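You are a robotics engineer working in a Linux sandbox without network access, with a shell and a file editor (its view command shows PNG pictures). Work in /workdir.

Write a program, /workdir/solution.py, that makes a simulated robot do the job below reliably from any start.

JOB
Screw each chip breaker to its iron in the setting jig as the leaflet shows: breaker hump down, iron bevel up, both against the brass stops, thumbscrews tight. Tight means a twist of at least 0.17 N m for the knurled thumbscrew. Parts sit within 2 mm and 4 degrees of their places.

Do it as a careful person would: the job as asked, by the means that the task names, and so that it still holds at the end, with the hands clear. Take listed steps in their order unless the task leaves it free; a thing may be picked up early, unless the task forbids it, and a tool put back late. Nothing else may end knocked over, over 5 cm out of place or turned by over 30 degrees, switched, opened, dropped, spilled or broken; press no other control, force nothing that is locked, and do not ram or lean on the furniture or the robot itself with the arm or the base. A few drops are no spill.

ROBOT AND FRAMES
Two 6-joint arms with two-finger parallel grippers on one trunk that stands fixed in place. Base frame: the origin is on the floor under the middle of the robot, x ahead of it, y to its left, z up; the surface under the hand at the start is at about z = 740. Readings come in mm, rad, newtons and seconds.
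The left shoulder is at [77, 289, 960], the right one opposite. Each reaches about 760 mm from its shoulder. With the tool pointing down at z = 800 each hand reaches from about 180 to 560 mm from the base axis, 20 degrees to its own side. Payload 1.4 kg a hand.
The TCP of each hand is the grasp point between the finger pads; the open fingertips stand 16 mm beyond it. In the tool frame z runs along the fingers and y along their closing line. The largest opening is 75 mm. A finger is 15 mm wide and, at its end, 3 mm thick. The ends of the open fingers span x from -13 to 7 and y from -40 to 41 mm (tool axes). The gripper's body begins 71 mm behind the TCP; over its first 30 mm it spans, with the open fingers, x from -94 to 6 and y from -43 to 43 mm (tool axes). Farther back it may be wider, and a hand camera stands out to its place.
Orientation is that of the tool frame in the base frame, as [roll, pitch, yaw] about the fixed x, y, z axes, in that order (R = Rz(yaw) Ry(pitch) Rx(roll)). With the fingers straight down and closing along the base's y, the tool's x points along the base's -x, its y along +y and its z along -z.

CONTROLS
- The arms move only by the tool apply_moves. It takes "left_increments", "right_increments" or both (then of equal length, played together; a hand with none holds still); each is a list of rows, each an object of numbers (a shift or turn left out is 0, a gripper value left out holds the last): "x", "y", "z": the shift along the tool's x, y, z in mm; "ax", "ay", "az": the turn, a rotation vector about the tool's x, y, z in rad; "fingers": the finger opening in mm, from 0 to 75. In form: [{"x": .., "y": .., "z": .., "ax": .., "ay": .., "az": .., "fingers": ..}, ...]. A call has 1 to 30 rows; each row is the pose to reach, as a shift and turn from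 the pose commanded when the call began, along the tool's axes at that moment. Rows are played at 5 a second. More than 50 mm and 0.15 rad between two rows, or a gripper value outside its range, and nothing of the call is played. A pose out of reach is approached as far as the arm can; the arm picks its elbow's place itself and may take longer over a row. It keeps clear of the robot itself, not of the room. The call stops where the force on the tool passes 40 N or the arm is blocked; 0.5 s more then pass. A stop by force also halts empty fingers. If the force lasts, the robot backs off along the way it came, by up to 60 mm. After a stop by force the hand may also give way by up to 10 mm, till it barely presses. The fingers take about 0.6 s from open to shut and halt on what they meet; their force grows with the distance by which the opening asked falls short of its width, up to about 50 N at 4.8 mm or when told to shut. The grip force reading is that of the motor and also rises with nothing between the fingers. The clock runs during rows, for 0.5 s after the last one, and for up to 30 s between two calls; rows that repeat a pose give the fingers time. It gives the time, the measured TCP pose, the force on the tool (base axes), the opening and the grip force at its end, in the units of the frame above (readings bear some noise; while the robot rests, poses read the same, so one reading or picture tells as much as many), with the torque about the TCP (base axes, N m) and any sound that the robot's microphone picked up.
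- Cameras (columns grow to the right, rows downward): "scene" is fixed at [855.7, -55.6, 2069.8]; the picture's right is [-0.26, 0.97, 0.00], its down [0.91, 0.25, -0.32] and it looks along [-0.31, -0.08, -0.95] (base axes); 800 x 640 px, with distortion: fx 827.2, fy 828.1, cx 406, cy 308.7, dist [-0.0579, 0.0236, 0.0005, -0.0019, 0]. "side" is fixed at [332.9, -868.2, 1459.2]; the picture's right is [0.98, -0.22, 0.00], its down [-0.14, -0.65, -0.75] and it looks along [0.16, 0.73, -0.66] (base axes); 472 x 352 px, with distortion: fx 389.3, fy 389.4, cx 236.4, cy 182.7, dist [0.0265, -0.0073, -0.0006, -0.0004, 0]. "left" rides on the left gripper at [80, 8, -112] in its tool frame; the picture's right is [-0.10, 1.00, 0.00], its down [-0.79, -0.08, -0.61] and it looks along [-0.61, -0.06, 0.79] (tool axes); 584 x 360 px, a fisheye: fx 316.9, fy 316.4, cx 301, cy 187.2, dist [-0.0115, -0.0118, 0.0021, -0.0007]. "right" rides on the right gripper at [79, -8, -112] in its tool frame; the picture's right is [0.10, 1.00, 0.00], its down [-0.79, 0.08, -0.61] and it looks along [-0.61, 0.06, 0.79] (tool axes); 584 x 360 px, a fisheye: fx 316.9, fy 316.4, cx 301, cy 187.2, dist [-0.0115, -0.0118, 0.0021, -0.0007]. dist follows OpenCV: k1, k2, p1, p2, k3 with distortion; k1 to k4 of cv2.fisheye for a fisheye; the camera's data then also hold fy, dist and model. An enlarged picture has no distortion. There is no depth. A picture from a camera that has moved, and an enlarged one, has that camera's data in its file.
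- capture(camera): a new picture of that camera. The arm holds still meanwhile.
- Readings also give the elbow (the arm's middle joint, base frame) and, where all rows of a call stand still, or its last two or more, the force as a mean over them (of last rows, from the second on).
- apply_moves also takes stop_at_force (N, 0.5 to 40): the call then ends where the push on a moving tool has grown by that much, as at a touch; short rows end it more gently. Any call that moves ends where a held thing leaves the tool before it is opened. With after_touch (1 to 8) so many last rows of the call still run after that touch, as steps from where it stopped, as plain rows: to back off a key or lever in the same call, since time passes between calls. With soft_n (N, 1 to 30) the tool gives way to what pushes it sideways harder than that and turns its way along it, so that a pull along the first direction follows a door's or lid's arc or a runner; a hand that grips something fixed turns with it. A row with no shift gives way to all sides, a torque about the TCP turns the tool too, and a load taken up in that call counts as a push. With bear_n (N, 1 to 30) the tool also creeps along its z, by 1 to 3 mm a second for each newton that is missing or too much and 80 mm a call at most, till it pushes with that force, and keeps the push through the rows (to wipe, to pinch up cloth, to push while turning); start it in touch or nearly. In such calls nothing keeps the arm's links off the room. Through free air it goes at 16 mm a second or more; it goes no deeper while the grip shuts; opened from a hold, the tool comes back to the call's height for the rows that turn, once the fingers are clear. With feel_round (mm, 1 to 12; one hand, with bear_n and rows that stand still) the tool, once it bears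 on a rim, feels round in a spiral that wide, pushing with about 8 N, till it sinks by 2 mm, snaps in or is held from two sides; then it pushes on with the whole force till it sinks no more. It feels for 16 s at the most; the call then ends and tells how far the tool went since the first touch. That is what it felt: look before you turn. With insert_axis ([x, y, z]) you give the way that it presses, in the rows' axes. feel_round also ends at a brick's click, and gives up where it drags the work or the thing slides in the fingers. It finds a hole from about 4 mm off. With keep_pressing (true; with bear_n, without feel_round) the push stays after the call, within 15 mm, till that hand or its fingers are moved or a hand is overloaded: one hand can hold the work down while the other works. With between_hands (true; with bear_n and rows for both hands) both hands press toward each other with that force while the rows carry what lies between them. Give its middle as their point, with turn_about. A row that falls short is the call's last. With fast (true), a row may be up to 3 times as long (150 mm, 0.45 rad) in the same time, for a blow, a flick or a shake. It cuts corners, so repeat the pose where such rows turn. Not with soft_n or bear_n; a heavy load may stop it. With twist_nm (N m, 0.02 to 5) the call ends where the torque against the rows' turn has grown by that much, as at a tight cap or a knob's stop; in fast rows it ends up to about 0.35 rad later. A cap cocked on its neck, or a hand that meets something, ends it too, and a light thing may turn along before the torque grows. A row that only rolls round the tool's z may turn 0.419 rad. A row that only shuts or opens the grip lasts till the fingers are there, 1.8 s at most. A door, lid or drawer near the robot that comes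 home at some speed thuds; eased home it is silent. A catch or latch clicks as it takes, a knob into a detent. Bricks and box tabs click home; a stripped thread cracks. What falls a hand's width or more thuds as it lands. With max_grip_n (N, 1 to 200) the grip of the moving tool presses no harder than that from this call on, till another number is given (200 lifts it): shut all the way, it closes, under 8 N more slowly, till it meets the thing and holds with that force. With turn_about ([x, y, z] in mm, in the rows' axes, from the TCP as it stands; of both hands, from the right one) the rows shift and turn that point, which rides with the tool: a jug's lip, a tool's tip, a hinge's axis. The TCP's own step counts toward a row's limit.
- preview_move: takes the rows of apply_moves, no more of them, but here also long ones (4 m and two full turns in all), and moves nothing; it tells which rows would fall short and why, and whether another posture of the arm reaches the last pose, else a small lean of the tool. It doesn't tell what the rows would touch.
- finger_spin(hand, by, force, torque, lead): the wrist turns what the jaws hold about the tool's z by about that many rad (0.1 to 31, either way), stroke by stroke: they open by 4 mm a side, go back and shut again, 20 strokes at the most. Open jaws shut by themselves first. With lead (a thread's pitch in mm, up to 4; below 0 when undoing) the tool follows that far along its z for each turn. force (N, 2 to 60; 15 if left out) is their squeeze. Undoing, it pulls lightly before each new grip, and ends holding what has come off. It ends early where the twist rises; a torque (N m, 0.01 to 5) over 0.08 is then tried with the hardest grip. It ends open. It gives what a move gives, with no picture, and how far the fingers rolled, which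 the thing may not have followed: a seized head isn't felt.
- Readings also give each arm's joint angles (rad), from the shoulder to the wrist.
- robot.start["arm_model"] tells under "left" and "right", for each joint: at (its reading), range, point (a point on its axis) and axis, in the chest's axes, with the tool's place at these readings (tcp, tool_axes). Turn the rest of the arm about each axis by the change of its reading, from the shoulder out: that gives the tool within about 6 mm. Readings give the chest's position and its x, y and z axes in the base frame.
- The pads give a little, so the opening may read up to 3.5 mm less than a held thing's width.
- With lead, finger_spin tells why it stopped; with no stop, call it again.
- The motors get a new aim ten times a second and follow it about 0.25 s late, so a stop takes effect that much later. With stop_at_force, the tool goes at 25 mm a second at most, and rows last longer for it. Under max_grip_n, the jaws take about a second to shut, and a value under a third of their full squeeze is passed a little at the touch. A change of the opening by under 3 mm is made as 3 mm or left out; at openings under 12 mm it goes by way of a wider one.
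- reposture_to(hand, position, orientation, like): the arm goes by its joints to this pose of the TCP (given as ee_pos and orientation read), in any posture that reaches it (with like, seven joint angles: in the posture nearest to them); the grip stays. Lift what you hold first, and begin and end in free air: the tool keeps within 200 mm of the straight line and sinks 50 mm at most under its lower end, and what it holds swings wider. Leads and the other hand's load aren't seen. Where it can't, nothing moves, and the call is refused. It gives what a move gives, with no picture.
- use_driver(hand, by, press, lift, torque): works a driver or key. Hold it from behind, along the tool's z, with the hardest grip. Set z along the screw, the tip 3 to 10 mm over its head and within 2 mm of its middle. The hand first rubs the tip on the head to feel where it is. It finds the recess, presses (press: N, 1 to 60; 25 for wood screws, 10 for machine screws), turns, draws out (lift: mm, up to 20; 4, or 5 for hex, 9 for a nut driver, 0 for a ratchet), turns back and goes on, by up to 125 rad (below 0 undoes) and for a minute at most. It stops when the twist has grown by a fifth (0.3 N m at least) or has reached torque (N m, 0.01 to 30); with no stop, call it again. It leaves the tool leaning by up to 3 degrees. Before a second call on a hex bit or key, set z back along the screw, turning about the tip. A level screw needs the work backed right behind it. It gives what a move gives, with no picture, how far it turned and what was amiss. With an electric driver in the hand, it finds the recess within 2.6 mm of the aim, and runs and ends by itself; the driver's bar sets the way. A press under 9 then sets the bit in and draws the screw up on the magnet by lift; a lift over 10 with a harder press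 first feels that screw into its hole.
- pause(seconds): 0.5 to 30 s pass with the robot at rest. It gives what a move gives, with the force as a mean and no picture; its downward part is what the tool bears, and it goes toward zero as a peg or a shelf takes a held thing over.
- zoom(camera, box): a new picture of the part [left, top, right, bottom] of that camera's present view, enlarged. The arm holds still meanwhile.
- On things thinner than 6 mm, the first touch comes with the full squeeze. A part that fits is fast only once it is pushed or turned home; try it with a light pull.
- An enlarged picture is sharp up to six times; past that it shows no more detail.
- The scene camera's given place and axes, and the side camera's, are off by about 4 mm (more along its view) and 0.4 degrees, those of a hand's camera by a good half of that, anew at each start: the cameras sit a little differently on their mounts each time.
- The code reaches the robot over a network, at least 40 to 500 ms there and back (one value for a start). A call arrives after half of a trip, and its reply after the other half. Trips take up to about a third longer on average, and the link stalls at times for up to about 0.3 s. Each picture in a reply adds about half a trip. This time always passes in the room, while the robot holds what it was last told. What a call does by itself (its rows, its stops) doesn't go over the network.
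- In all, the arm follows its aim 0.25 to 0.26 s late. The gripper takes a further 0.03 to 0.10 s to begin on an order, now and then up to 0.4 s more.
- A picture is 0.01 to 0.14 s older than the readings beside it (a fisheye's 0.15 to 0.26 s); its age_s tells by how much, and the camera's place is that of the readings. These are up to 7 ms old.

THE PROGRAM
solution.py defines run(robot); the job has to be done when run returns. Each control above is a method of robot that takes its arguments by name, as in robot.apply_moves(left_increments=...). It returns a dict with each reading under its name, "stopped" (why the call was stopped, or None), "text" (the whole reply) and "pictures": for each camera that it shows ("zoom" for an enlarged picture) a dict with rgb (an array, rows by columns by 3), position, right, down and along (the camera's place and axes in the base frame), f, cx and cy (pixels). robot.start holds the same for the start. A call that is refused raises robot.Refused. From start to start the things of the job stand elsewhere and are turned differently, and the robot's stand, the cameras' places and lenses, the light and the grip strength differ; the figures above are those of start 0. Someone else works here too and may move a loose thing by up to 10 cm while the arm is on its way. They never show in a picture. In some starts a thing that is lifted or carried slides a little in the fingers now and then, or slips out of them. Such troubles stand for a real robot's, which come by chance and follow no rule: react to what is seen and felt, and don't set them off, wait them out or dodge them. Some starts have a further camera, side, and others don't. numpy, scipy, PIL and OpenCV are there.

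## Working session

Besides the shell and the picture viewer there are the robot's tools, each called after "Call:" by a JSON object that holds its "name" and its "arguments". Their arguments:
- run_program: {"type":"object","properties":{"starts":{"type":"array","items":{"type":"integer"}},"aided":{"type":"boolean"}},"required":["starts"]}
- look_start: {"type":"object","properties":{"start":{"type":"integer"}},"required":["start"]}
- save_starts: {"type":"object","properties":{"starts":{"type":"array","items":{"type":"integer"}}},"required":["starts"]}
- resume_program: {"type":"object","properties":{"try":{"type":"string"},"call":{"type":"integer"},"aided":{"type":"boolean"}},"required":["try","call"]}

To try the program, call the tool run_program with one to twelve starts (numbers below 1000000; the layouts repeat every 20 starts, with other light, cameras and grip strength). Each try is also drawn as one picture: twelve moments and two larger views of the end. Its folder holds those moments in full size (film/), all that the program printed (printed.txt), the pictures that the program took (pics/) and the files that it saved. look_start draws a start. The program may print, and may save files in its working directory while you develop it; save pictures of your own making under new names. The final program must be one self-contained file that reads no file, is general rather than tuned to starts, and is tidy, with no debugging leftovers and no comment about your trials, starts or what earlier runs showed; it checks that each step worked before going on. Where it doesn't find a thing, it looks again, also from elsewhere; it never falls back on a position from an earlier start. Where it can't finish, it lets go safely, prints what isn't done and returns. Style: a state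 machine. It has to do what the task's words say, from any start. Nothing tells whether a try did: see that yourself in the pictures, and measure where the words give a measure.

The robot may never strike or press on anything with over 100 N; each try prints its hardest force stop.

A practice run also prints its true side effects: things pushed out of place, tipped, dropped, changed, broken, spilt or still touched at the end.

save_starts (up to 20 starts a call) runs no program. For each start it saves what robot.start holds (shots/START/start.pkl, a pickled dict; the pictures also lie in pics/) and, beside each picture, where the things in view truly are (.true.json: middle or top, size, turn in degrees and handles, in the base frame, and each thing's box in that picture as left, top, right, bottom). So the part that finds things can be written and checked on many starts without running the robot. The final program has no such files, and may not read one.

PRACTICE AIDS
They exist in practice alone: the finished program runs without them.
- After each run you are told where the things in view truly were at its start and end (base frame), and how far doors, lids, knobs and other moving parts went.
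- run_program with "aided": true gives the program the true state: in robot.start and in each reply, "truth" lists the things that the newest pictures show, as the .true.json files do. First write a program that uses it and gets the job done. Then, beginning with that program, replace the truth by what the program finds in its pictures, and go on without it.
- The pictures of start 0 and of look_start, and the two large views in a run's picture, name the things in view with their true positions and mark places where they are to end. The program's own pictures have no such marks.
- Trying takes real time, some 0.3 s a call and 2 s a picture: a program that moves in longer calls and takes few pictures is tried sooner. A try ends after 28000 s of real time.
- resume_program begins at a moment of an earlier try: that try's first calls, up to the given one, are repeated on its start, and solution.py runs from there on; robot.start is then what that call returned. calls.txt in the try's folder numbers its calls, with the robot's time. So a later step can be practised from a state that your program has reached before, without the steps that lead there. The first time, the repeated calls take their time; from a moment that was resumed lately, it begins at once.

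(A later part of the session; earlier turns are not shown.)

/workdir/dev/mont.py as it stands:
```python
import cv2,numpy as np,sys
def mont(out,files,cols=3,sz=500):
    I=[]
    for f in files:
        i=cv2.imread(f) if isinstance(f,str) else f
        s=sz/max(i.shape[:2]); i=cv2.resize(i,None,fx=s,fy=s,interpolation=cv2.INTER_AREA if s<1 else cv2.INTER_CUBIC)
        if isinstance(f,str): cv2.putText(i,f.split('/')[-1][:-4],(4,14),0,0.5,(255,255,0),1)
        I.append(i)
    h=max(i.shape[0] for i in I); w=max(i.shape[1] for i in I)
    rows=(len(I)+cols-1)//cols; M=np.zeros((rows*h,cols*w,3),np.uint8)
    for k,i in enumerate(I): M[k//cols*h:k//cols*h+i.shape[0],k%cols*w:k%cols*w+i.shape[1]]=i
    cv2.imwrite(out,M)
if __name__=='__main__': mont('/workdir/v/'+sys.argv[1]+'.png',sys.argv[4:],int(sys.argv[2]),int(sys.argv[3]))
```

```bash
cd /workdir; ls runs/005_start0 runs/006_start0 runs/007_start1 | head -120 | tr '\n' ' '; ls v | tr '\n' ' '
```

```text
runs/005_start0: calls.txt film film.png l0.png l1.png l2.png log.pkl lz0.png lz1.png lz2.png pics printed.txt r0.png r1.png r2.png r3.png r4.png r5.png r6.png r7.png r8.png rf0.png rf25.png rf50.png rf75.png rz0.png rz1.png rz2.png rz3.png rz4.png rz5.png rz6.png rz7.png rz8.png s0.png s1.png s2.png s3.png s4.png s5.png s6.png solution.py  runs/006_start0: a0.png a1.png a2.png a3.png a4.png b0.png b1.png b2.png b3.png b4.png b5.png b6.png b7.png b8.png b9.png calls.txt film film.png log.pkl pics printed.txt solution.py  runs/007_start1: S.png calls.txt film film.png l0.png l1.png l10.png l11.png l2.png l3.png l4.png l5.png l6.png l7.png l8.png l9.png log.pkl lz0.png lz10.png lz2.png lz4.png lz6.png lz8.png pics printed.txt r0.png r1.png r10.png r11.png r2.png r3.png r4.png r5.png r6.png r7.png r8.png r9.png rz0.png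 rz10.png rz2.png rz4.png rz6.png rz8.png s0.png s1.png s2.png s3.png solution.py a.png b.png sc0.png sc1.png sc2.png sc3.png sc4.png 
```

```bash
cd /workdir; python3 dev/mont.py a 3 584 runs/005_start0/rf75.png runs/005_start0/rf25.png runs/005_start0/rf0.png runs/006_start0/b6.png runs/006_start0/b7.png runs/005_start0/r3.png
```

```text
(no output)
```

View /workdir/v/a.png

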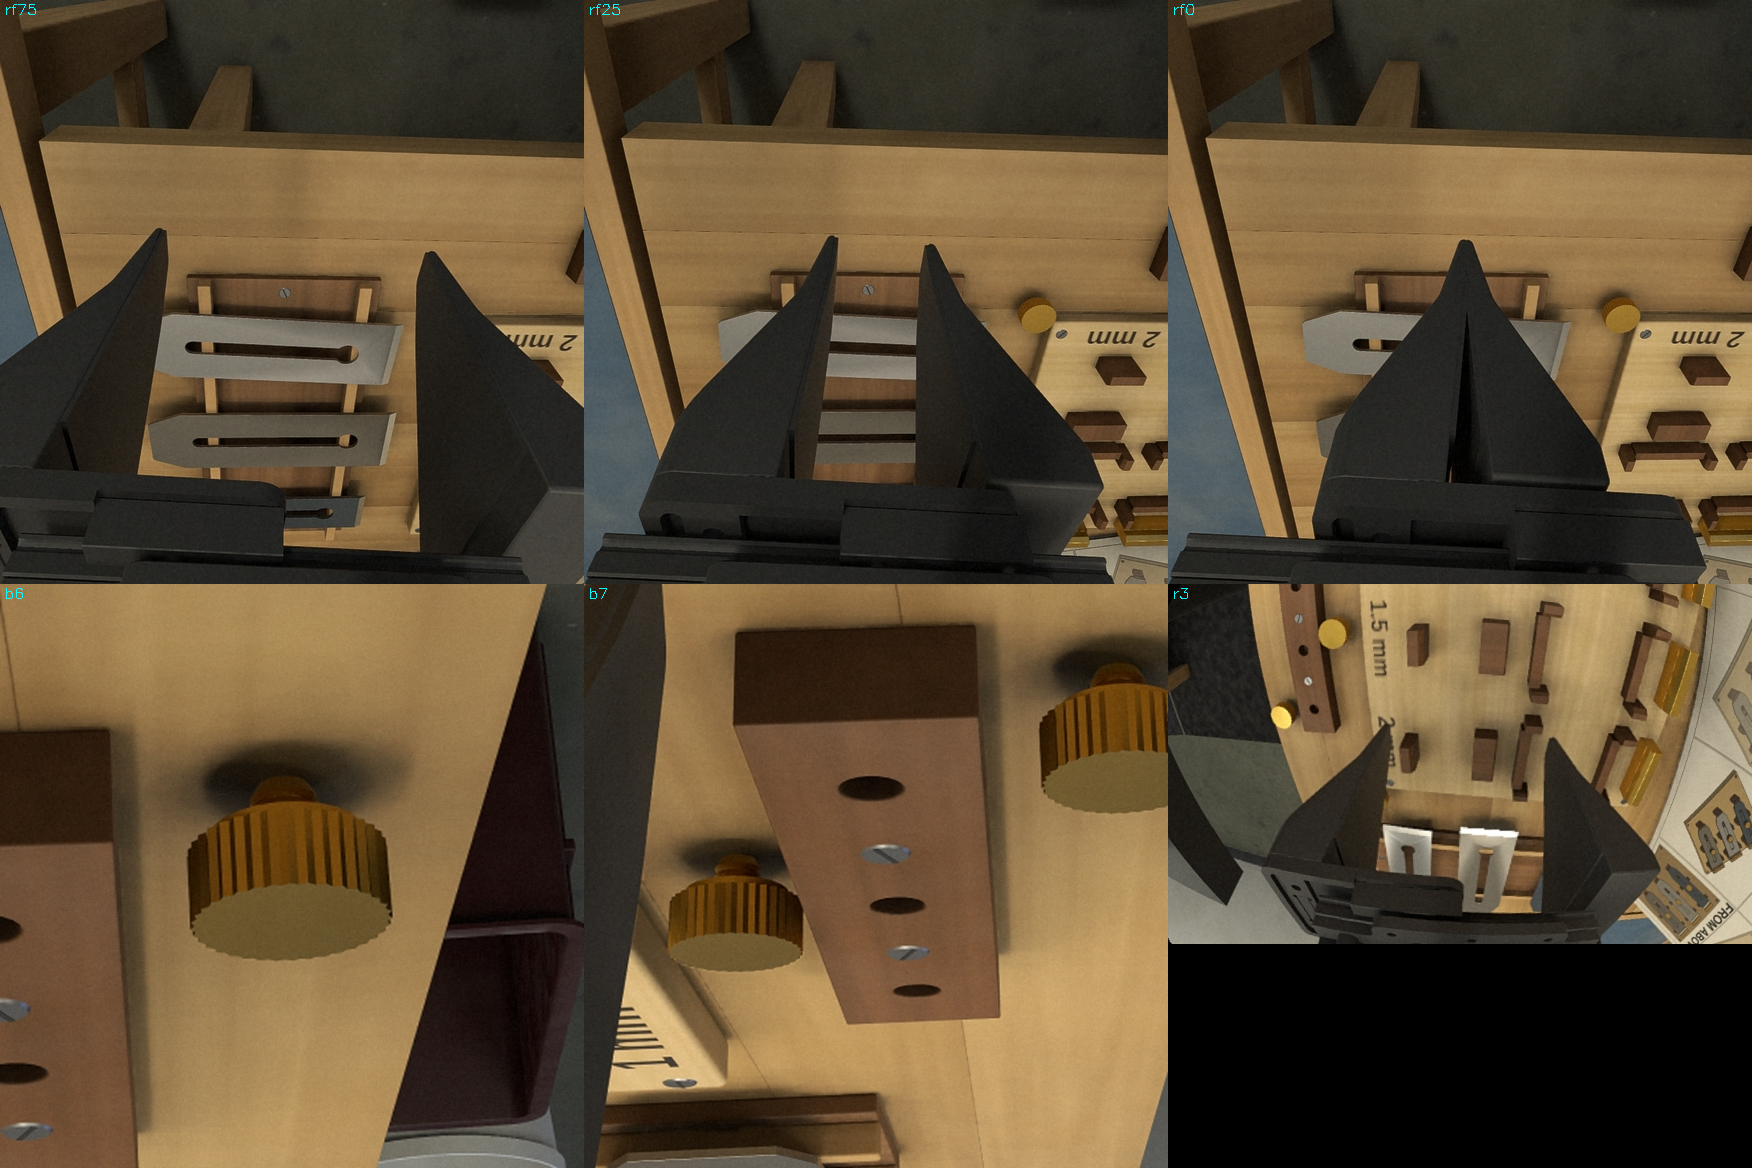

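View /workdir/v/b.png

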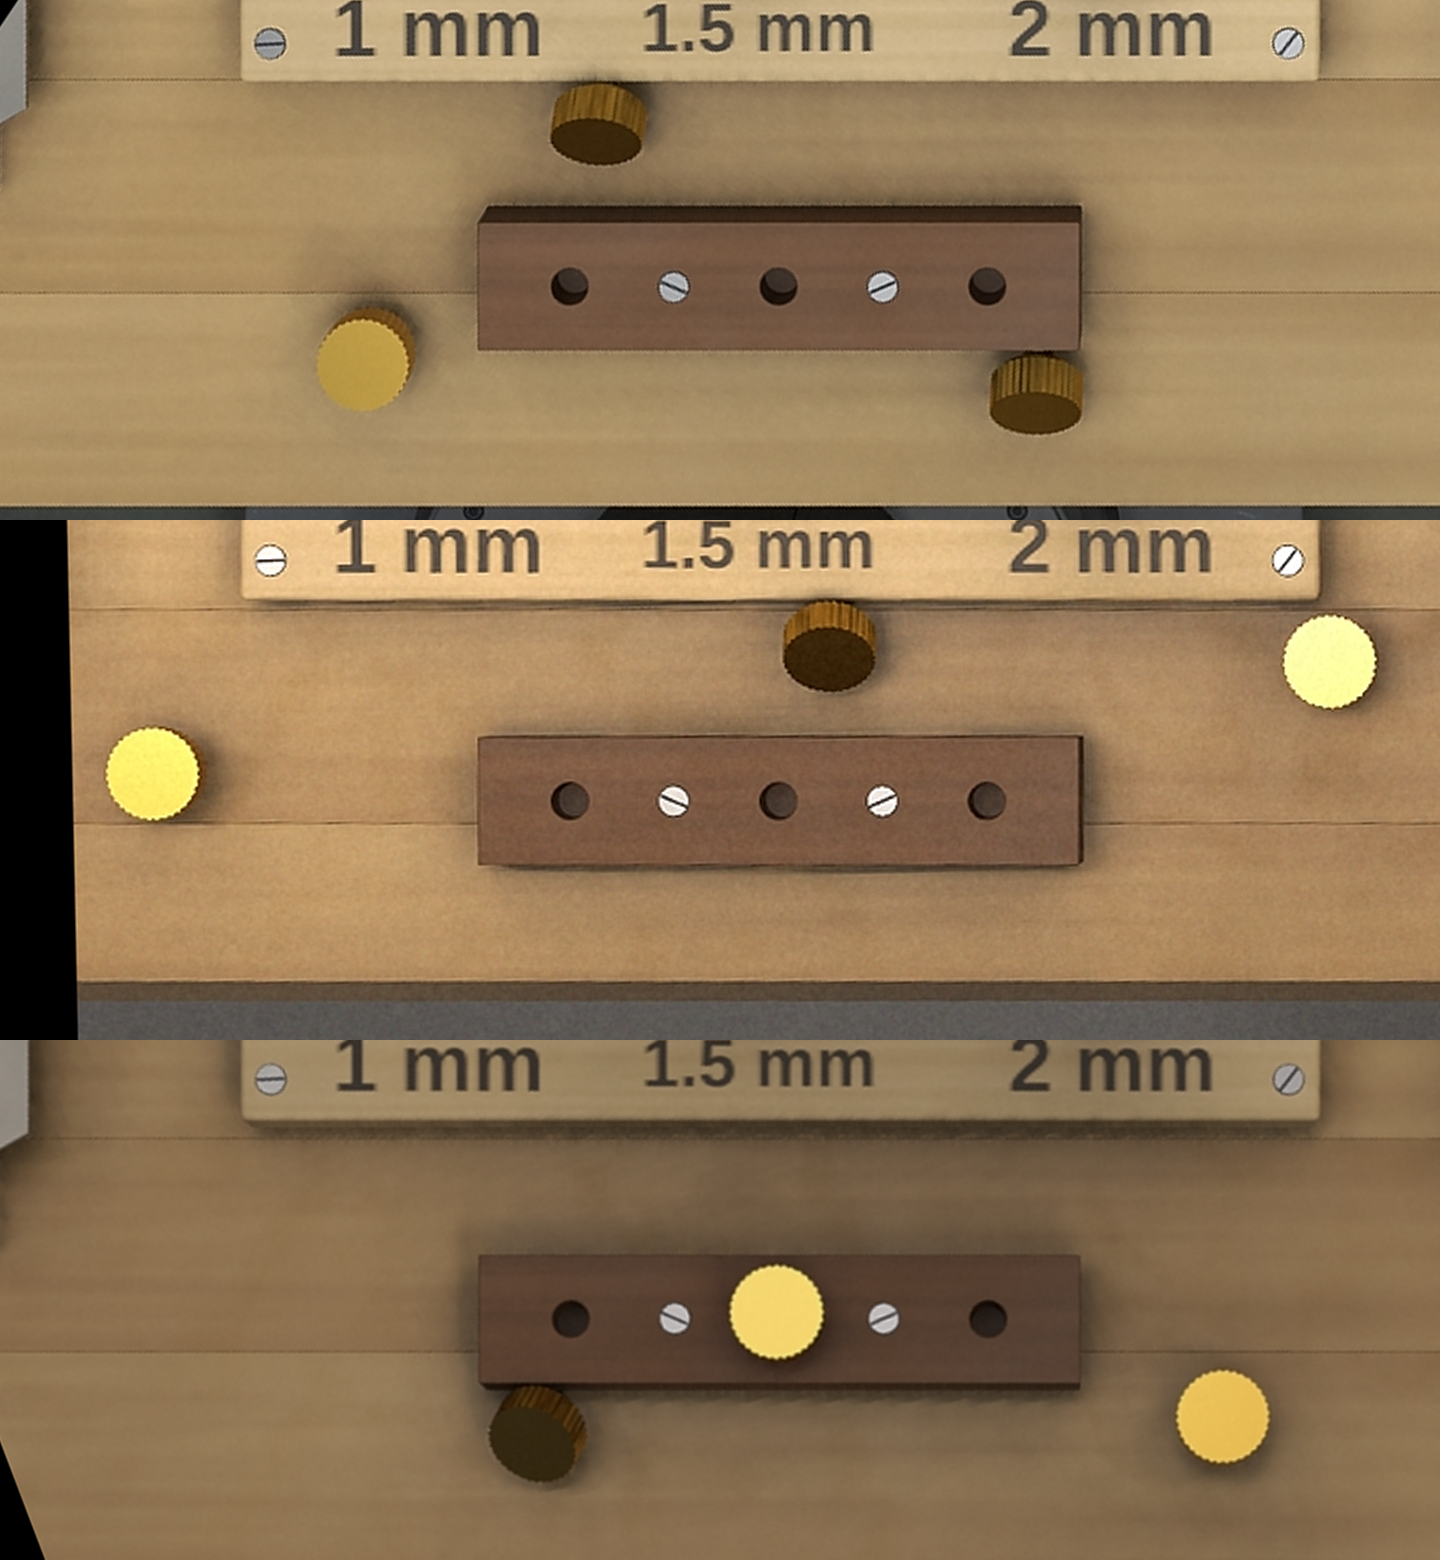

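```bash
cd /workdir; python3 -c "
import pickle,json,glob,numpy as np
for s in (0,1,3,7,12,17):
    st=pickle.load(open(f'shots/{s}/start.pkl','rb'))
    f=glob.glob(f'shots/{s}/pics/*scene.true.json')[0]; t=json.load(open(f))
    t=t if isinstance(t,list) else t.get('things',t)
    nb=[x for x in t if x['name']=='narrow chip breaker']
    lf=[x for x in t if 'leaflet' in x['name']]
    print(s,st['chest position'],np.array(st['chest axes']).ravel(),st['arm_model']['left']['point'][0],list(st['pictures']),st['pictures']['scene']['position'],[ (x['centre'],x['size'],x.get('yaw'),x.get('tilt')) for x in nb+lf])
print([x['name'] for x in t]); print(t[0])
"; head -c 1500 runs/007_start1/calls.txt
```

```text
0 [-0.0, -0.1, 960.0] [1. 0. 0. 0. 1. 0. 0. 0. 1.] [60.0, 300.0, -40.9] ['scene', 'right', 'left', 'side'] [ 855.7  -55.6 2069.8] [([510.0, 110.0, 756.0], [118.0, 41.0, 5.0], -90.0, 0)]
1 [-0.0, -0.1, 959.9] [1. 0. 0. 0. 1. 0. 0. 0. 1.] [60.0, 300.0, -40.9] ['scene', 'right', 'left', 'side'] [ 687.7 -201.3 1765.3] [([510.0, 160.0, 756.0], [118.0, 41.0, 5.0], -90.0, 0)]
3 [0.0, 0.1, 959.9] [1. 0. 0. 0. 1. 0. 0. 0. 1.] [60.0, 300.0, -40.9] ['scene', 'right', 'left', 'side'] [ 258.9 -283.3 2144.1] [([360.0, 160.0, 756.0], [118.0, 41.0, 5.0], -90.0, 0), ([654.0, -131.0, 873.0], [420.0, 193.0, 265.0], -107.0, 0)]
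7 [0.0, 0.1, 960.0] [1. 0. 0. 0. 1. 0. 0. 0. 1.] [60.0, 300.0, -40.9] ['scene', 'right', 'left', 'side'] [ 158.5 -113.9 2106.8] [([510.0, 260.0, 756.0], [118.0, 41.0, 5.0], -90.0, 0)]
12 [0.1, -0.0, 960.0] [1. 0. 0. 0. 1. 0. 0. 0. 1.] [60.0, 300.0, -40.9] ['scene', 'right', 'left', 'side'] [ 124.7  -71.1 1761.8] [([510.0, 160.0, 756.0], [118.0, 41.0, 5.0], -90.0, 0)]
17 [-0.1, -0.0, 960.3] [1. 0. 0. 0. 1. 0. 0. 0. 1.] [60.0, 300.0, -40.9] ['scene', 'right', 'left', 'side'] [ 247.9 -106.4 1794.5] [([560.0, 210.0, 756.0], [118.0, 41.0, 5.0], -90.0, 0)]
['narrow chip breaker', 'narrow plane iron', 'medium chip breaker', 'medium plane iron', 'wide chip breaker', 'wide plane iron', 'knurled thumbscrew', 'knurled thumbscrew', 'knurled thumbscrew', 'plane knob', 'plane frog', 'knurled handle bolt', 'plane handle']
{'name': 'narrow chip breaker', 'centre': [560.0, 210.0, 756.0], 'size': [118.0, 41.0, 5.0], 'yaw': -90.0, 'tilt': 0, 'foot_top_z': [753.0, 758.0], 'box': [236, 213, 312, 254]}
1 4.1 s apply_moves
2 8.6 s apply_moves
3 8.8 s capture
4 9.2 s zoom
5 9.6 s zoom
6 10.0 s zoom
7 10.3 s zoom
8 11.4 s apply_moves
9 18.2 s apply_moves
10 19.5 s pause
11 19.7 s capture
12 20.1 s zoom
13 21.4 s apply_moves
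14 25.7 s apply_moves
15 27.0 s pause
16 27.2 s capture
17 28.3 s apply_moves
18 32.9 s apply_moves
19 34.1 s pause
20 34.4 s capture
21 34.8 s zoom
22 35.9 s apply_moves
23 38.6 s apply_moves
24 39.9 s pause
25 40.1 s capture
26 41.2 s apply_moves
27 47.9 s apply_moves
28 48.9 s apply_moves
29 50.1 s pause
30 50.4 s capture
31 50.8 s zoom
32 52.1 s apply_moves
33 56.9 s apply_moves
34 58.1 s pause
35 58.3 s capture
36 59.4 s apply_moves
37 63.5 s apply_moves
38 64.8 s pause
39 65.1 s capture
40 65.4 s zoom
41 66.5 s apply_moves
42 69.5 s apply_moves
43 70.7 s pause
44 71.0 s capture
45 72.1 s apply_moves
46 78.8 s apply_moves
47 81.6 s apply_moves
48 82.8 s pause
49 83.2 s capture
50 83.5 s zoom
51 84.6 s apply_moves
52 91.3 s apply_moves
53 93.1 s apply_moves
54 94.3 s pause
55 94.6 s capture
56 95.7 s apply_moves
57 101.0 s apply_moves
58 102.2 s pause
59 102.5 s capture
60 102.9 s zoom
61 104.2 s apply_moves
62 108.1 s apply_moves
63 109.4 s pause
64 109.7 s capture
65 110.9 s apply_moves
66 112.1 s apply_moves
67 113.3 s apply_moves
68 114.5 s apply_moves
69 115.6 s apply_moves
70 116.8 s apply_moves
71 117.9 s apply_moves
72 119.1 s apply_moves
73 120.2 s apply_moves
74 121.4 s apply_moves
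75 122.6 s apply_moves
76 123.7 s apply_moves
77 124.9 s apply
```

```bash
cd /workdir; python3 -c "
import pickle,json,glob,numpy as np
for s in range(20):
    T={}; sc={}
    for f in glob.glob(f'shots/{s}/pics/*.true.json'):
        t=json.load(open(f)); t=t if isinstance(t,list) else t.get('things',t)
        for x in t:
            T[x['name']]=x
            if 'thumb' in x['name']: sc[tuple(x['centre'])]=x
    nb=np.array(T['narrow chip breaker']['centre']); J=nb+[115.3,-240,-16]
    lf=T.get('chip breaker leaflet')
    print(s,J[:2],lf and ((np.array(lf['centre'])-J).round()[:2].tolist(),lf['yaw']),[((np.array(c)-J).round().astype(int).tolist(),x['tilt'],int(x['yaw'])) for c,x in sc.items()])
"
```

```text
0 [ 625.3 -130. ] None [([-306, -64, 9], 0, 173), ([-241, 7, 9], 0, -34), ([-226, -153, 9], 0, -156)]
1 [625.3 -80. ] None [([-228, 40, 8], 44, -102), ([-288, 98, 9], 0, -60), ([-296, -69, 8], 44, -54)]
2 [575.3 -80. ] None [([-238, 64, 8], 44, -133), ([-249, -133, 9], 0, -148), ([-292, -117, 9], 0, 3)]
3 [475.3 -80. ] ([179.0, -51.0], -107.0) [([-263, 150, 9], 0, 26), ([-229, -17, 8], 44, -14), ([-235, -143, 9], 0, 4)]
4 [ 675.3 -180. ] None [([-294, 36, 8], 44, -125), ([-308, -53, 9], 0, 56), ([-292, -182, 9], 0, 35)]
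5 [ 525.3 -130. ] ([130.0, -89.0], -92.0) [([-226, 137, 8], 44, 52), ([-294, 68, 8], 45, 91), ([-270, -57, 16], 0, -90)]
6 [ 575.3 -130. ] None [([-313, 131, 9], 0, -50), ([-270, -5, 16], 0, -90), ([-272, -112, 9], 0, -147)]
7 [625.3  20. ] None [([-277, 170, 9], 0, 179), ([-241, 111, 11], 90, 94), ([-263, -160, 9], 0, 144)]
8 [ 525.3 -130. ] None [([-269, 154, 9], 0, -70), ([-234, -8, 9], 0, 66), ([-238, -88, 9], 0, 103)]
9 [525.3 -80. ] ([155.0, 36.0], -91.0) [([-280, 171, 9], 0, 84), ([-235, 4, 11], 90, -85), ([-250, -146, 9], 0, 16)]
10 [ 625.3 -180. ] None [([-248, 113, 9], 0, 137), ([-240, 23, 9], 0, 71), ([-235, -53, 11], 90, -99)]
11 [ 575.3 -130. ] None [([-262, 104, 9], 0, -101), ([-228, -26, 8], 44, -21), ([-293, -116, 9], 0, 78)]
12 [625.3 -80. ] None [([-295, 172, 9], 0, -58), ([-294, 7, 8], 44, -14), ([-270, -57, 16], 0, -90)]
13 [575.3 -30. ] None [([-276, 126, 9], 0, 108), ([-299, -30, 9], 0, 127), ([-247, -117, 9], 0, 165)]
14 [525.3 -30. ] None [([-241, 108, 9], 0, 70), ([-243, 31, 9], 2, -136), ([-260, -107, 9], 0, -89)]
15 [ 575.3 -130. ] None [([-242, 74, 9], 0, 88), ([-244, 142, 9], 0, -147), ([-266, -112, 9], 0, 145)]
16 [575.3 -30. ] None [([-306, 115, 9], 0, -19), ([-270, -5, 16], 0, -90), ([-240, -65, 9], 0, -109)]
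17 [675.3 -30. ] None [([-296, 55, 8], 44, 107), ([-270, -5, 16], 0, -90), ([-295, -115, 9], 0, 75)]
18 [ 625.3 -130. ] None [([-293, 150, 9], 0, -169), ([-246, 61, 9], 46, -168), ([-275, -149, 9], 0, 132)]
19 [575.3 -80. ] ([153.0, -4.0], -94.0) [([-277, 133, 9], 0, 53), ([-231, 4, 8], 44, 75), ([-265, -135, 9], 0, -66)]
```

```bash
mkdir -p /workdir/src && cd /workdir/src && cat > a_geometry.py <<'EOF'
"""Screws each chip breaker to its plane iron in the setting jig.

Lengths are in mm and angles in rad. The work is planned in the station's frame: its origin
lies on the table under the middle bay's brass stop, x runs along the bays toward the stops
and z up. The arms' readings are some degrees off, so every hand picture is matched to a model
of the jig and racks, and a filter learns from that where each hand truly is.
"""
from collections import namedtuple
from itertools import product

import cv2
import numpy as np
from scipy.spatial.transform import Rotation

DEG = np.pi / 180
X, Y, Z = np.eye(3)
TABLE_HEIGHT = 740.0


class Trouble(Exception):
    """A step didn't work out as it was meant to."""


# ---------------------------------------------------------------------------------- poses

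def turn(vector):
    vector = np.asarray(vector, float)
    return Rotation.from_rotvec(vector.reshape(-1, 3)).as_matrix().reshape(vector.shape + (3,))


def turn_about(axis, angle):
    return turn(np.multiply.outer(angle, axis))


def turn_vector(rotation):
    return Rotation.from_matrix(rotation).as_rotvec()


def pose(rotation=np.eye(3), position=(0, 0, 0)):
    rotation, position = np.asarray(rotation), np.asarray(position)
    result = np.zeros(np.broadcast_shapes(rotation.shape[:-2], position.shape[:-1]) + (4, 4))
    result[..., :3, :3], result[..., :3, 3], result[..., 3, 3] = rotation, position, 1
    return result


def shift(x=0.0, y=0.0, z=0.0):
    return pose(position=(x, y, z))


def inverse(place):
    return np.linalg.inv(place)


def carry(place, points):
    """Points of a body's own frame, in the frame that its place is given in."""
    points = np.asarray(points, float)
    if place.ndim == 2:
        return points @ place[:3, :3].T + place[:3, 3]
    return points @ place[:, :3, :3].transpose(0, 2, 1) + place[:, None, :3, 3]


def moved(place, change):
    """The place shifted by change[:3] and turned about itself by change[3:], in outer axes."""
    return pose(turn(change[..., 3:]) @ place[..., :3, :3], place[..., :3, 3] + change[..., :3])


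def change_between(first, second):
    return np.r_[second[:3, 3] - first[:3, 3], turn_vector(second[:3, :3] @ first[:3, :3].T)]


def apart(first, second):
    """The distance and the angle between two places."""
    change = change_between(first, second)
    return np.linalg.norm(change[:3]), np.linalg.norm(change[3:])


def unit(vectors):
    return vectors / (np.linalg.norm(vectors, axis=-1, keepdims=True) + 1e-12)


def dot(first, second):
    return (first * second).sum(-1)


def hand_axes(yaw=0.0, lean=0.0, cant=0.0):
    """Tool axes with the fingers down: at yaw 0 the camera is on the -x side of them.

    Lean points the fingers away from the camera's side, cant along their closing line.
    """
    return (turn_about(Z, yaw) @ np.diag([-1.0, 1.0, -1.0]) @ turn_about(Y, -np.asarray(lean))
            @ turn_about(X, cant))


# --------------------------------------------------------------------------------- solids

TABLE, PALE, DARK, BRASS, RAIL, OTHER = range(6)
Prism = namedtuple("Prism", "corners planes edges stuff")
Edges = namedtuple("Edges", "points along rising")


def prism(outline, axis, low, high, stuff=OTHER):
    """A convex outline drawn out along an axis."""
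    outline = np.array(outline, float)
    n = len(outline)
    corners = np.concatenate([np.insert(outline, axis, end, 1) for end in (low, high)])
    faces = [(0, 1, 2), (n, n + 1, n + 2)] + [(i, (i + 1) % n, i + n) for i in range(n)]
    planes = []
    for a, b, c in corners[np.array(faces)]:
        normal = unit(np.cross(b - a, c - a))
        normal *= np.sign(normal @ (a - corners.mean(0)))
        planes.append(np.r_[normal, normal @ a])
    edges = []
    for i in range(n):
        j = (i + 1) % n
        edges += [(i, j, 0, 2 + i), (i + n, j + n, 1, 2 + i), (j, j + n, 2 + i, 2 + j)]
    return Prism(corners, np.array(planes), edges, stuff)


def box(x0, x1, y0, y1, z0, z1, stuff=OTHER):
    return prism([(x0, y0), (x1, y0), (x1, y1), (x0, y1)], 2, z0, z1, stuff)


def spaced(start, end, step, margin=0.75):
    """Points along a line, leaving its two ends out."""
    length = np.linalg.norm(end - start)
    count = max(1, int((length - 2 * margin) / step))
    run = margin + (np.arange(count) + 0.5) / count * (length - 2 * margin)
    return start + np.outer(run / length, end - start)


class Body:
    """Some convex prisms that make up one rigid thing."""

    def __init__(self, prisms):
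        self.prisms = prisms
        most = max(len(each.planes) for each in prisms)
        self.planes = np.tile(np.float32([0, 0, 0, 1e6]), (most, len(prisms), 1))
        for index, each in enumerate(prisms):
            self.planes[:len(each.planes), index] = each.planes
        self.stuff = np.array([each.stuff for each in prisms] + [TABLE])

    def hit(self, origin, rays):
        """How many ray lengths away each ray first meets a prism, and which one (-1: none)."""
        rays = np.float32(rays)
        enter = np.zeros((len(rays), len(self.prisms)), np.float32)
        leave = enter + np.inf
        for planes in self.planes:
            rate = rays @ planes[:, :3].T + np.float32(1e-9)
            when = np.float32(planes[:, 3] - planes[:, :3] @ origin) / rate
            enter = np.where(rate < 0, np.maximum(enter, when), enter)
            leave = np.where(rate > 0, np.minimum(leave, when), leave)
        enter[enter >= leave] = np.inf
        distance = enter.min(1)
        return distance, np.where(np.isfinite(distance), enter.argmin(1), -1)

    def room(self, points):
        """A lower bound of each point's distance from the body."""
        flat = np.float32(points).reshape(-1, 3)
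        outside = np.full((len(flat), len(self.prisms)), -np.inf, np.float32)
        for planes in self.planes:
            outside = np.maximum(outside, flat @ planes[:, :3].T - planes[:, 3])
        return outside.min(1).reshape(np.shape(points)[:-1])

    def edge_points(self, step):
        """Points on all edges, with direction, both faces' normals and their prism's number."""
        rows = []
        for index, each in enumerate(self.prisms):
            for i, j, a, b in each.edges:
                start, end = each.corners[i], each.corners[j]
                rest = np.r_[unit(end - start), each.planes[a, :3], each.planes[b, :3], index]
                rows += [np.r_[point, rest] for point in spaced(start, end, step)]
        rows = np.array(rows)
        return (*np.split(rows[:, :12], 4, 1), rows[:, 12].astype(int))


# -------------------------------------------------------------------------------- station

Bay = namedtuple("Bay", "name y width iron_length setback tail_post")
BAYS = (Bay("narrow", 80.0, 41.0, 160.0, 1.0, -159.6),
        Bay("medium", 0.0, 51.0, 172.0, 1.5, -171.3),
        Bay("wide", -88.0, 57.0, 182.0, 2.0, -180.9))
JIG_TOP, BAR_TOP, POST_TOP, RAIL_TOP, HOLDER_TOP = 11.9, 23.5, 34.1, 16.0, 13.75
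HOLDER_HOLES = np.array([(-270.3, y, HOLDER_TOP) for y in (47.0, -5.0, -57.0)])


def bay_prisms(bay):
    y, half, tail = bay.y, bay.width / 2, bay.tail_post
    prisms = []
    for bar, post in ((-26.15, -20.2), (-98.2, -94.2)):
        prisms.append(box(bar - 3.9, bar + 3.9, y - half, y + half, JIG_TOP, BAR_TOP, DARK))
        for side in (1, -1):
            outline = ((0.55, JIG_TOP), (7.9, JIG_TOP), (7.9, POST_TOP), (3.45, POST_TOP),
                       (0.55, 27.3))
            prisms.append(prism([(y + side * (half + out), z) for out, z in outline], 0,
                                post - 5.9, post + 5.9, DARK))
    prisms.append(box(-136.1, -118.9, y - half + 8.1, y + half - 8.1, JIG_TOP, 26.1, DARK))
    prisms.append(prism([(tail, JIG_TOP), (tail - 9.8, JIG_TOP), (tail - 9.8, POST_TOP),
                         (tail - 2.9, POST_TOP), (tail, 30.4)], 1, y - 11.9, y + 11.9, DARK))
    prisms.append(box(0, 12.5, y - half, y + half, JIG_TOP, 26.5, BRASS))
    prisms.append(prism([(bay.setback - 1, 26.5), (12.5, 26.5), (12.5, POST_TOP),
                         (bay.setback + 3.1, POST_TOP)], 1, y - half, y + half, BRASS))
    return prisms


def station_body():
    prisms = [box(-219.6, 22.2, -139.5, 129.3, 0, JIG_TOP, PALE),
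              box(-286.2, -254.3, -80.0, 69.9, 0, HOLDER_TOP, DARK)]
    for bay in BAYS:
        prisms += bay_prisms(bay)
    for low, high, rails in ((193.1, 281.8, (205.0, 269.9)), (-321.1, -202.8, (-314.7, -214.9))):
        prisms.append(box(-250.2, 18.3, low, high, 0, 6.5, DARK))
        prisms += [box(-249.9, 19.2, y - 3.75, y + 3.75, 6.5, RAIL_TOP, RAIL) for y in rails]
    return Body(prisms)


STATION = station_body()
STATION_EDGES = STATION.edge_points(2.5)
LEAFLET = Body([prism([(25, 0), (260, 0), (260, 270), (120, 270)], 1, -340, 260)])


def hand_body(opening):
    """A generous shell of the gripper, in tool axes: what it may hide from its camera."""
    prisms = [box(-110, 10, -60, 60, -140, -66), box(-110, 12, -110, 110, -140, -71)]
    inner = opening / 2 - 3
    for side in (1, -1):
        outline = ((0, 20), (9, 20), (18, -10), (45, -60), (45, -80), (0, -80))
        prisms.append(prism([(side * (inner + y), z) for y, z in outline], 0, -18, 11))
        prisms.append(prism([(11, 20), (-10, 20), (-55, -35), (-100, -55), (-100, -80), (11, -80)],
                            1, side * inner, side * (inner + 12)))
    return Body(prisms)

EOF
cat > b_vision.py <<'EOF'

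# --------------------------------------------------------------------------------- vision

Fit = namedtuple("Fit", "change information matched share")
Sight = namedtuple("Sight", "view channel edges placing")


def camera_place(picture):
    axes = np.array([picture["right"], picture["down"], picture["along"]]).T
    return pose(Rotation.from_matrix(axes).as_matrix(), picture["position"])


def lens_pixels(lens, points):
    """Where points, given in the camera's axes, lie in its picture."""
    x, y, z = np.moveaxis(points, -1, 0)
    k = lens.get("dist")
    if lens.get("model") == "fisheye":
        radius = np.hypot(x, y) + 1e-12
        angle = np.arctan2(radius, z)
        scale = angle * np.polyval([k[3], k[2], k[1], k[0], 1], angle ** 2) / radius
        x, y = x * scale, y * scale
    else:
        x, y = x / np.maximum(z, 1e-3), y / np.maximum(z, 1e-3)
        if k is not None:
            square = np.minimum(x * x + y * y, 1.0)
            scale = np.polyval([k[4], k[1], k[0], 1], square)
            x, y = (x * scale + 2 * k[2] * x * y + k[3] * (square + 2 * x * x),
                    y * scale + 2 * k[3] * x * y + k[2] * (square + 2 * y * y))
    return np.stack([lens["f"] * x + lens["cx"], lens.get("fy", lens["f"]) * y + lens["cy"]], -1)


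def sample(image, pixels):
    pixels = np.float32(np.clip(pixels, -5e3, 5e3))
    return cv2.remap(image, pixels[..., 0], pixels[..., 1], cv2.INTER_LINEAR,
                     borderMode=cv2.BORDER_REPLICATE)


def blurred(image, sigma):
    return cv2.GaussianBlur(image, (0, 0), sigma)


class View:
    """A picture, its camera's place in the station's frame and the things that hide others."""

    def __init__(self, picture, place, hand=None):
        self.lens, self.place, self.hand = picture, place, hand
        self.rgb = np.float32(picture["rgb"])
        self.size = np.array(self.rgb.shape[1::-1])
        self.brightness = blurred(self.rgb.mean(2), 0.7)
        self.blockers = []

    def pixels(self, points):
        return lens_pixels(self.lens, carry(inverse(self.place), points))

    def frames(self, points, border=6):
        pixels = self.pixels(points)
        return ((pixels > border) & (pixels < self.size - border)).all(-1)

    def clear(self, points, beyond=False):
        """Which points no hand or part hides; with beyond, none may lie behind them either."""
        eye = self.place[:3, 3]
        hand = [(self.hand[0], self.place @ self.hand[1])] if self.hand else []
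        result = np.ones(len(points), bool)
        for body, place in self.blockers + hand:
            distance, _ = body.hit(carry(inverse(place), eye), (points - eye) @ place[:3, :3])
            result &= np.isinf(distance) if beyond else distance > 0.998
        return result

    def shows(self, points):
        eye = self.place[:3, 3]
        return (self.frames(points) & self.clear(points)
                & (STATION.hit(eye, points - eye)[0] > 0.998))

    def plan(self, image, grid):
        """The picture's values at a grid of points, as if seen from above."""
        return sample(image, self.pixels(grid))


def level_grid(x_range, y_range, height, step):
    x, y = np.meshgrid(np.arange(*x_range, step), np.arange(*y_range, step), indexing="ij")
    return np.stack([x, y, np.full(x.shape, height)], -1)


def station_edges(view):
    """The station's outlines where dark wood meets pale wood in this view."""
    points, along, first, second, owner = STATION_EDGES
    eye = view.place[:3, 3]
    rays = points - eye
    keep = (((dot(first, rays) < 0) != (dot(second, rays) < 0)) & view.frames(points)
            & np.isin(STATION.stuff[owner], (DARK, RAIL)))
    points, along, rays, owner = points[keep], along[keep], rays[keep], owner[keep]
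    outward = unit(np.cross(along, rays))
    outward *= np.sign(dot(outward, (first + second)[keep]))[:, None]
    distance = np.linalg.norm(rays, axis=1)
    aside = outward * distance[:, None] * 3 / view.lens["f"]
    reached, grazed = STATION.hit(eye, rays + outward * 0.05)
    behind = STATION.stuff[STATION.hit(eye, rays + aside)[1]]
    dark = STATION.stuff[owner] == DARK
    keep = ((reached > 1 - 0.6 / distance) & (STATION.hit(eye, rays - aside)[1] == owner)
            & (STATION.stuff[grazed] == behind)
            & np.where(dark, np.isin(behind, (TABLE, PALE, RAIL)), behind == DARK)
            & view.clear(points + aside, beyond=True) & view.clear(points - aside))
    return Edges(points[keep], along[keep], np.where(dark[:, None], outward, -outward)[keep])


def edge_pixels(sight, change):
    """The edge points in the picture, with the directions along and up each edge."""
    place, lens, edges = sight.placing(change), sight.view.lens, sight.edges
    pixels = lens_pixels(lens, carry(place, edges.points))
    along = unit(lens_pixels(lens, carry(place, edges.points + 0.1 * edges.along)) - pixels)
    rising = lens_pixels(lens, carry(place, edges.points + 0.1 * edges.rising)) - pixels
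    across = along[:, ::-1] * (-1, 1)
    return pixels, along, across * np.sign(dot(across, rising))[:, None]


def pixel_slopes(sight, change):
    """How each edge point moves in the picture with each of the six numbers of a change."""
    steps = np.diag([1e-2] * 3 + [1e-4] * 3)
    pixels = [lens_pixels(sight.view.lens, carry(sight.placing(change + step), sight.edges.points))
              for step in np.r_[np.zeros((1, 6)), steps]]
    return np.stack([(pixels[i + 1] - pixels[0]) / steps[i, i] for i in range(6)], -1)


def edge_offsets(sight, change, reach):
    """For each edge point: how far off the picture's edge lies, its strength and direction."""
    pixels, along, across = edge_pixels(sight, change)
    run = np.arange(-reach - 2, reach + 2.1, 0.5)
    line = pixels[:, None] + across[:, None] * run[:, None]
    profile = sum(sample(sight.channel, line + k * along[:, None]) for k in (-1, 0, 1)) / 3
    rise = np.roll(profile, -2, 1) - np.roll(profile, 2, 1)
    peaks = (rise >= np.roll(rise, 1, 1)) & (rise >= np.roll(rise, -1, 1)) & (abs(run) <= reach)
    best = np.where(peaks, rise * np.exp(-0.5 * (run / reach) ** 2), -1).argmax(1)
    best, rows = np.clip(best, 2, len(run) - 3), np.arange(len(pixels))
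    before, top, after = (rise[rows, best + k] for k in (-2, 0, 2))
    offset = run[best] + np.clip((before - after) / (2 * (before - 2 * top + after) - 1e-9), -1, 1)
    return offset, np.where(peaks[rows, best], top, 0), across


def fit_edges(sights_at, spread, reaches, change=np.zeros(6)):
    """The likeliest change of a place, given its spread and the edges seen in some views."""
    stiffness, information, matched, share = np.linalg.inv(spread), np.zeros((6, 6)), 0, 0.0
    for reach in reaches:
        sights = [sight for sight in sights_at(change) if len(sight.edges.points) > 3]
        if not sights:
            return Fit(change, information * 0, 0, 0.0)
        offsets, strengths, slopes = [], [], []
        for sight in sights:
            offset, strength, across = edge_offsets(sight, change, reach)
            offsets.append(offset)
            strengths.append(strength)
            slopes.append(np.einsum("ni,nij->nj", across, pixel_slopes(sight, change)))
        offsets, strengths, slopes = map(np.concatenate, (offsets, strengths, slopes))
        trust, step = np.clip((strengths - 3) / 6, 0, 1), np.zeros(6)
        for width in (reach, reach / 2, reach / 4, reach / 4):
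            weight = trust / (1 + ((offsets - slopes @ step) / width) ** 2)
            information = slopes.T @ (slopes * weight[:, None])
            step = np.linalg.solve(information + stiffness,
                                   slopes.T @ (weight * offsets) - stiffness @ change)
        change = change + step
        matched = int(((abs(offsets - slopes @ step) < 0.8) & (strengths > 4)).sum())
        share = matched / len(offsets)
    return Fit(change, information, matched, share)


def likely_changes(sight, spread, count):
    """Some different changes, drawn from the spread, that lay the edges near the picture's."""
    few = np.linspace(0, len(sight.edges.points) - 1, 160).astype(int)
    sight = sight._replace(edges=Edges(*(each[few] for each in sight.edges)))
    pixels, _, across = edge_pixels(sight, np.zeros(6))
    slopes = pixel_slopes(sight, np.zeros(6))
    root = np.linalg.cholesky(spread)
    sway = np.linalg.svd(np.einsum("ni,nij->nj", across, slopes) @ root)[1] / np.sqrt(len(few))
    tries = int(np.clip(np.prod(np.maximum(2.5 * sway, 1)), 50, 25000))
    changes = 1.2 * np.random.default_rng(0).normal(size=(tries, 6)) @ root.T
    soft = blurred(sight.channel, np.clip(sway[0] / 7, 1.5, 3.0))
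    places = pixels + (changes @ slopes.reshape(-1, 6).T).reshape(tries, -1, 2)
    rise = sample(soft, places + 1.5 * across) - sample(soft, places - 1.5 * across)
    picked = []
    for index in np.argsort(-np.clip(rise, -20, 20).mean(1))[:200]:
        if all(np.abs(places[index] - places[other]).mean() > 3 for other in picked):
            picked.append(index)
    return changes[picked[:count]]


def search_edges(sights_at, spread, count=3):
    """Like fit_edges, for a place that may lie many pixels off."""
    sight = max(sights_at(np.zeros(6)), key=lambda each: len(each.edges.points))
    starts = [np.zeros(6)]
    if len(sight.edges.points) > 10:
        starts += list(likely_changes(sight, spread, count))
    stiffness = np.linalg.inv(spread)
    best = max((fit_edges(sights_at, spread, (6, 4, 3), start) for start in starts),
               key=lambda fit: fit.matched - fit.change @ stiffness @ fit.change)
    return fit_edges(sights_at, spread, (3, 2), best.change)


def match_station(view, pivot, spread, count=3):
    """Corrects the view's place, about the pivot, by the station's edges in its picture."""
    mount = inverse(pivot) @ view.place

    def sights_at(change):
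        view.place = moved(pivot, change) @ mount
        return [Sight(view, view.brightness, station_edges(view),
                      lambda each: inverse(moved(pivot, each) @ mount))]

    fit = search_edges(sights_at, spread, count) if count else fit_edges(sights_at, spread, (4, 3, 2))
    view.place = moved(pivot, fit.change) @ mount
    return fit


def station_pattern(step, half):
    """The station from above, about its middle: -1 for dark wood, 1 for the pale wood round it."""
    grid = level_grid((-half, half + 1), (-half, half + 1), 200.0, step) + STATION_MIDDLE * (1, 1, 0)
    eye = STATION_MIDDLE + 1e5 * Z
    stuff = STATION.stuff[STATION.hit(eye, grid.reshape(-1, 3) - eye)[1]].reshape(grid.shape[:2])
    return np.float32(stuff != DARK) - blurred(np.float32(stuff != DARK), 10 / step)


STATION_MIDDLE = np.array([-130.0, -20.0, 18.0])


def station_guesses(picture, count=3):
    """The likeliest places of the station in the base frame, from a picture of the whole table."""
    step, half = 4.0, 340
    view = View(picture, camera_place(picture))
    grid = level_grid((-150, 1150), (-850, 850), TABLE_HEIGHT + STATION_MIDDLE[2], step)
    light = np.log(view.plan(blurred(view.brightness, 1.0), grid) + 10)
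    detail = np.clip(light - blurred(light, 10 / step), -0.4, 0.4)
    pattern, found = station_pattern(step, half), []
    middle = len(pattern) // 2
    for degrees in range(-180, 180, 2):
        turned = cv2.warpAffine(pattern, cv2.getRotationMatrix2D((middle, middle), degrees, 1),
                                pattern.shape)
        _, score, _, (column, row) = cv2.minMaxLoc(cv2.matchTemplate(detail, turned, cv2.TM_CCORR))
        found.append((score, pose(turn_about(Z, degrees * DEG), grid[row + middle, column + middle])
                      @ pose(position=-STATION_MIDDLE)))
    return [place for _, place in sorted(found, key=lambda each: -each[0])[:count]]

EOF
cd /workdir/dev; cat > lib.py <<'EOF'
import glob,sys,pickle,json,time
_src=''.join(open(f).read() for f in sorted(glob.glob('/workdir/src/[a-z]_*.py')))
open('/tmp/_sol.py','w').write(_src)
exec(compile(_src,'/tmp/_sol.py','exec'),globals())
np.set_printoptions(linewidth=200,suppress=True,precision=2)
from mont import mont
def shot(s): return pickle.load(open(f'/workdir/shots/{s}/start.pkl','rb'))
def shot_truth(s):
    T=[]
    for f in glob.glob(f'/workdir/shots/{s}/pics/*.true.json'):
        t=json.load(open(f)); t=t if isinstance(t,list) else t.get('things',t)
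        T+=[x for x in t if not any(y['centre']==x['centre'] for y in T)]
    return T
NB={0:(510,110),1:(510,160),2:(460,160),3:(360,160),4:(560,60),5:(410,110),6:(460,110),7:(510,260),8:(410,110),9:(410,160),10:(510,60),11:(460,110),12:(510,160),13:(460,210),14:(410,210),15:(460,110),16:(460,210),17:(560,210),18:(510,110),19:(460,160)}
def Jof(s): return np.array([NB[s%20][0]+115.3,NB[s%20][1]-240,740])
def overlay(view,pts,sc=1,im=None,col=(0,255,0)):
    if im is None: im=cv2.resize(np.uint8(view.rgb[...,::-1]),None,fx=sc,fy=sc,interpolation=cv2.INTER_CUBIC)
    if len(pts):
      for u in (view.pixels(pts)+.5)*sc-.5:
        if abs(u).max()<5000: cv2.circle(im,(int(round(u[0]*16)),int(round(u[1]*16))),12,col,-1,cv2.LINE_AA,4)
    return im
EOF
cat > t1.py <<'EOF'
from lib import *
for s in range(20):
    p=shot(s)['pictures']['scene']; t=time.time(); G=station_guesses(p); t1=time.time()-t
    v=View(p,inverse(G[0])@camera_place(p)); f=match_station(v,pose(position=STATION_MIDDLE),np.diag([4,4,8,.01,.01,.02])**2)
    S=camera_place(p)@inverse(v.place)
    print(s,G[0][:3,3]-Jof(s),turn_vector(G[0][:3,:3])[2]/DEG,S[:3,3]-Jof(s),turn_vector(S[:3,:3])/DEG,f.matched,round(f.share,2),round(t1,1),round(time.time()-t-t1,1))
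EOF
python3 t1.py
```

```text
0 [6.7 8.  0. ] 0.0 [2.51 9.64 4.3 ] [-0.2  -0.46  0.38] 1415 0.68 0.3 0.2
1 [2.7 6.  0. ] 0.0 [0.44 5.77 6.74] [ 0.   -0.62  0.36] 1268 0.67 0.2 0.2
2 [ 0.7 -6.   0. ] 0.0 [-0.12 -3.75  2.42] [ 0.11 -0.41  0.26] 1271 0.67 0.2 0.2
3 [-7.3  6.   0. ] 0.0 [-7.07  6.46  2.35] [0.76 0.02 0.17] 1065 0.56 0.2 0.2
4 [-3.3 10.   0. ] 0.0 [-3.05  8.32  2.78] [-0.16 -0.73 -0.07] 1339 0.7 0.2 0.2
5 [-5.3  4.   0. ] 0.0 [-5.13  4.23  2.67] [ 0.02  0.02 -0.1 ] 930 0.46 0.2 0.2
6 [0.7 0.  0. ] 0.0 [-1.5  -1.65 -0.47] [-0.77 -0.55 -0.24] 1243 0.59 0.2 0.2
7 [  6.7 -10.    0. ] 0.0 [ 5.57 -7.97  6.24] [-0.21 -0.46 -0.04] 1219 0.64 0.2 0.2
8 [ 102.7 -184.     0. ] 0.0 [  99.81 -189.8    -4.07] [ 0.23  1.31 -0.17] 386 0.19 0.2 0.2
9 [ 2.7 -2.   0. ] 0.0 [ 2.13 -2.21 10.29] [-0.25 -0.85 -0.01] 1258 0.65 0.2 0.2
10 [ 6.7 -6.   0. ] 0.0 [ 4.57 -4.27  7.15] [-0.98 -0.58  0.16] 1502 0.72 0.2 0.2
11 [-3.3 -4.   0. ] 0.0 [-4.85 -1.76  1.23] [-0.18 -0.33 -0.07] 1050 0.55 0.2 0.2
12 [14.7 -6.   0. ] 0.0 [12.33 -6.94 14.32] [-0.63 -0.92 -0.3 ] 1385 0.69 0.2 0.2
13 [ 4.7 -4.   0. ] 0.0 [ 3.06 -3.59  8.72] [-0.8  -1.02  0.14] 1347 0.63 0.2 0.2
14 [6.7 4.  0. ] 0.0 [ 9.55  3.98 -2.05] [-0.17 -0.21 -0.07] 755 0.36 0.2 0.2
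15 [ 0.7 -4.   0. ] 0.0 [-0.54 -3.31  6.41] [-0.72 -0.28  0.33] 1288 0.62 0.2 0.2
16 [ 4.7 -8.   0. ] 0.0 [ 1.04 -5.87  3.14] [-0.48 -0.71  0.  ] 1252 0.67 0.2 0.2
17 [-3.3  8.   0. ] 0.0 [-0.37  7.09 -2.45] [ 0.28  0.13 -0.04] 1350 0.71 0.2 0.2
18 [-1.3  0.   0. ] 0.0 [-0.18 -0.54 -6.88] [-0.15 -0.1   0.1 ] 1114 0.59 0.2 0.2
19 [ 4.7 -6.   0. ] 0.0 [ 5.05 -6.74  6.19] [-0.62 -0.09  0.15] 762 0.36 0.2 0.2
```

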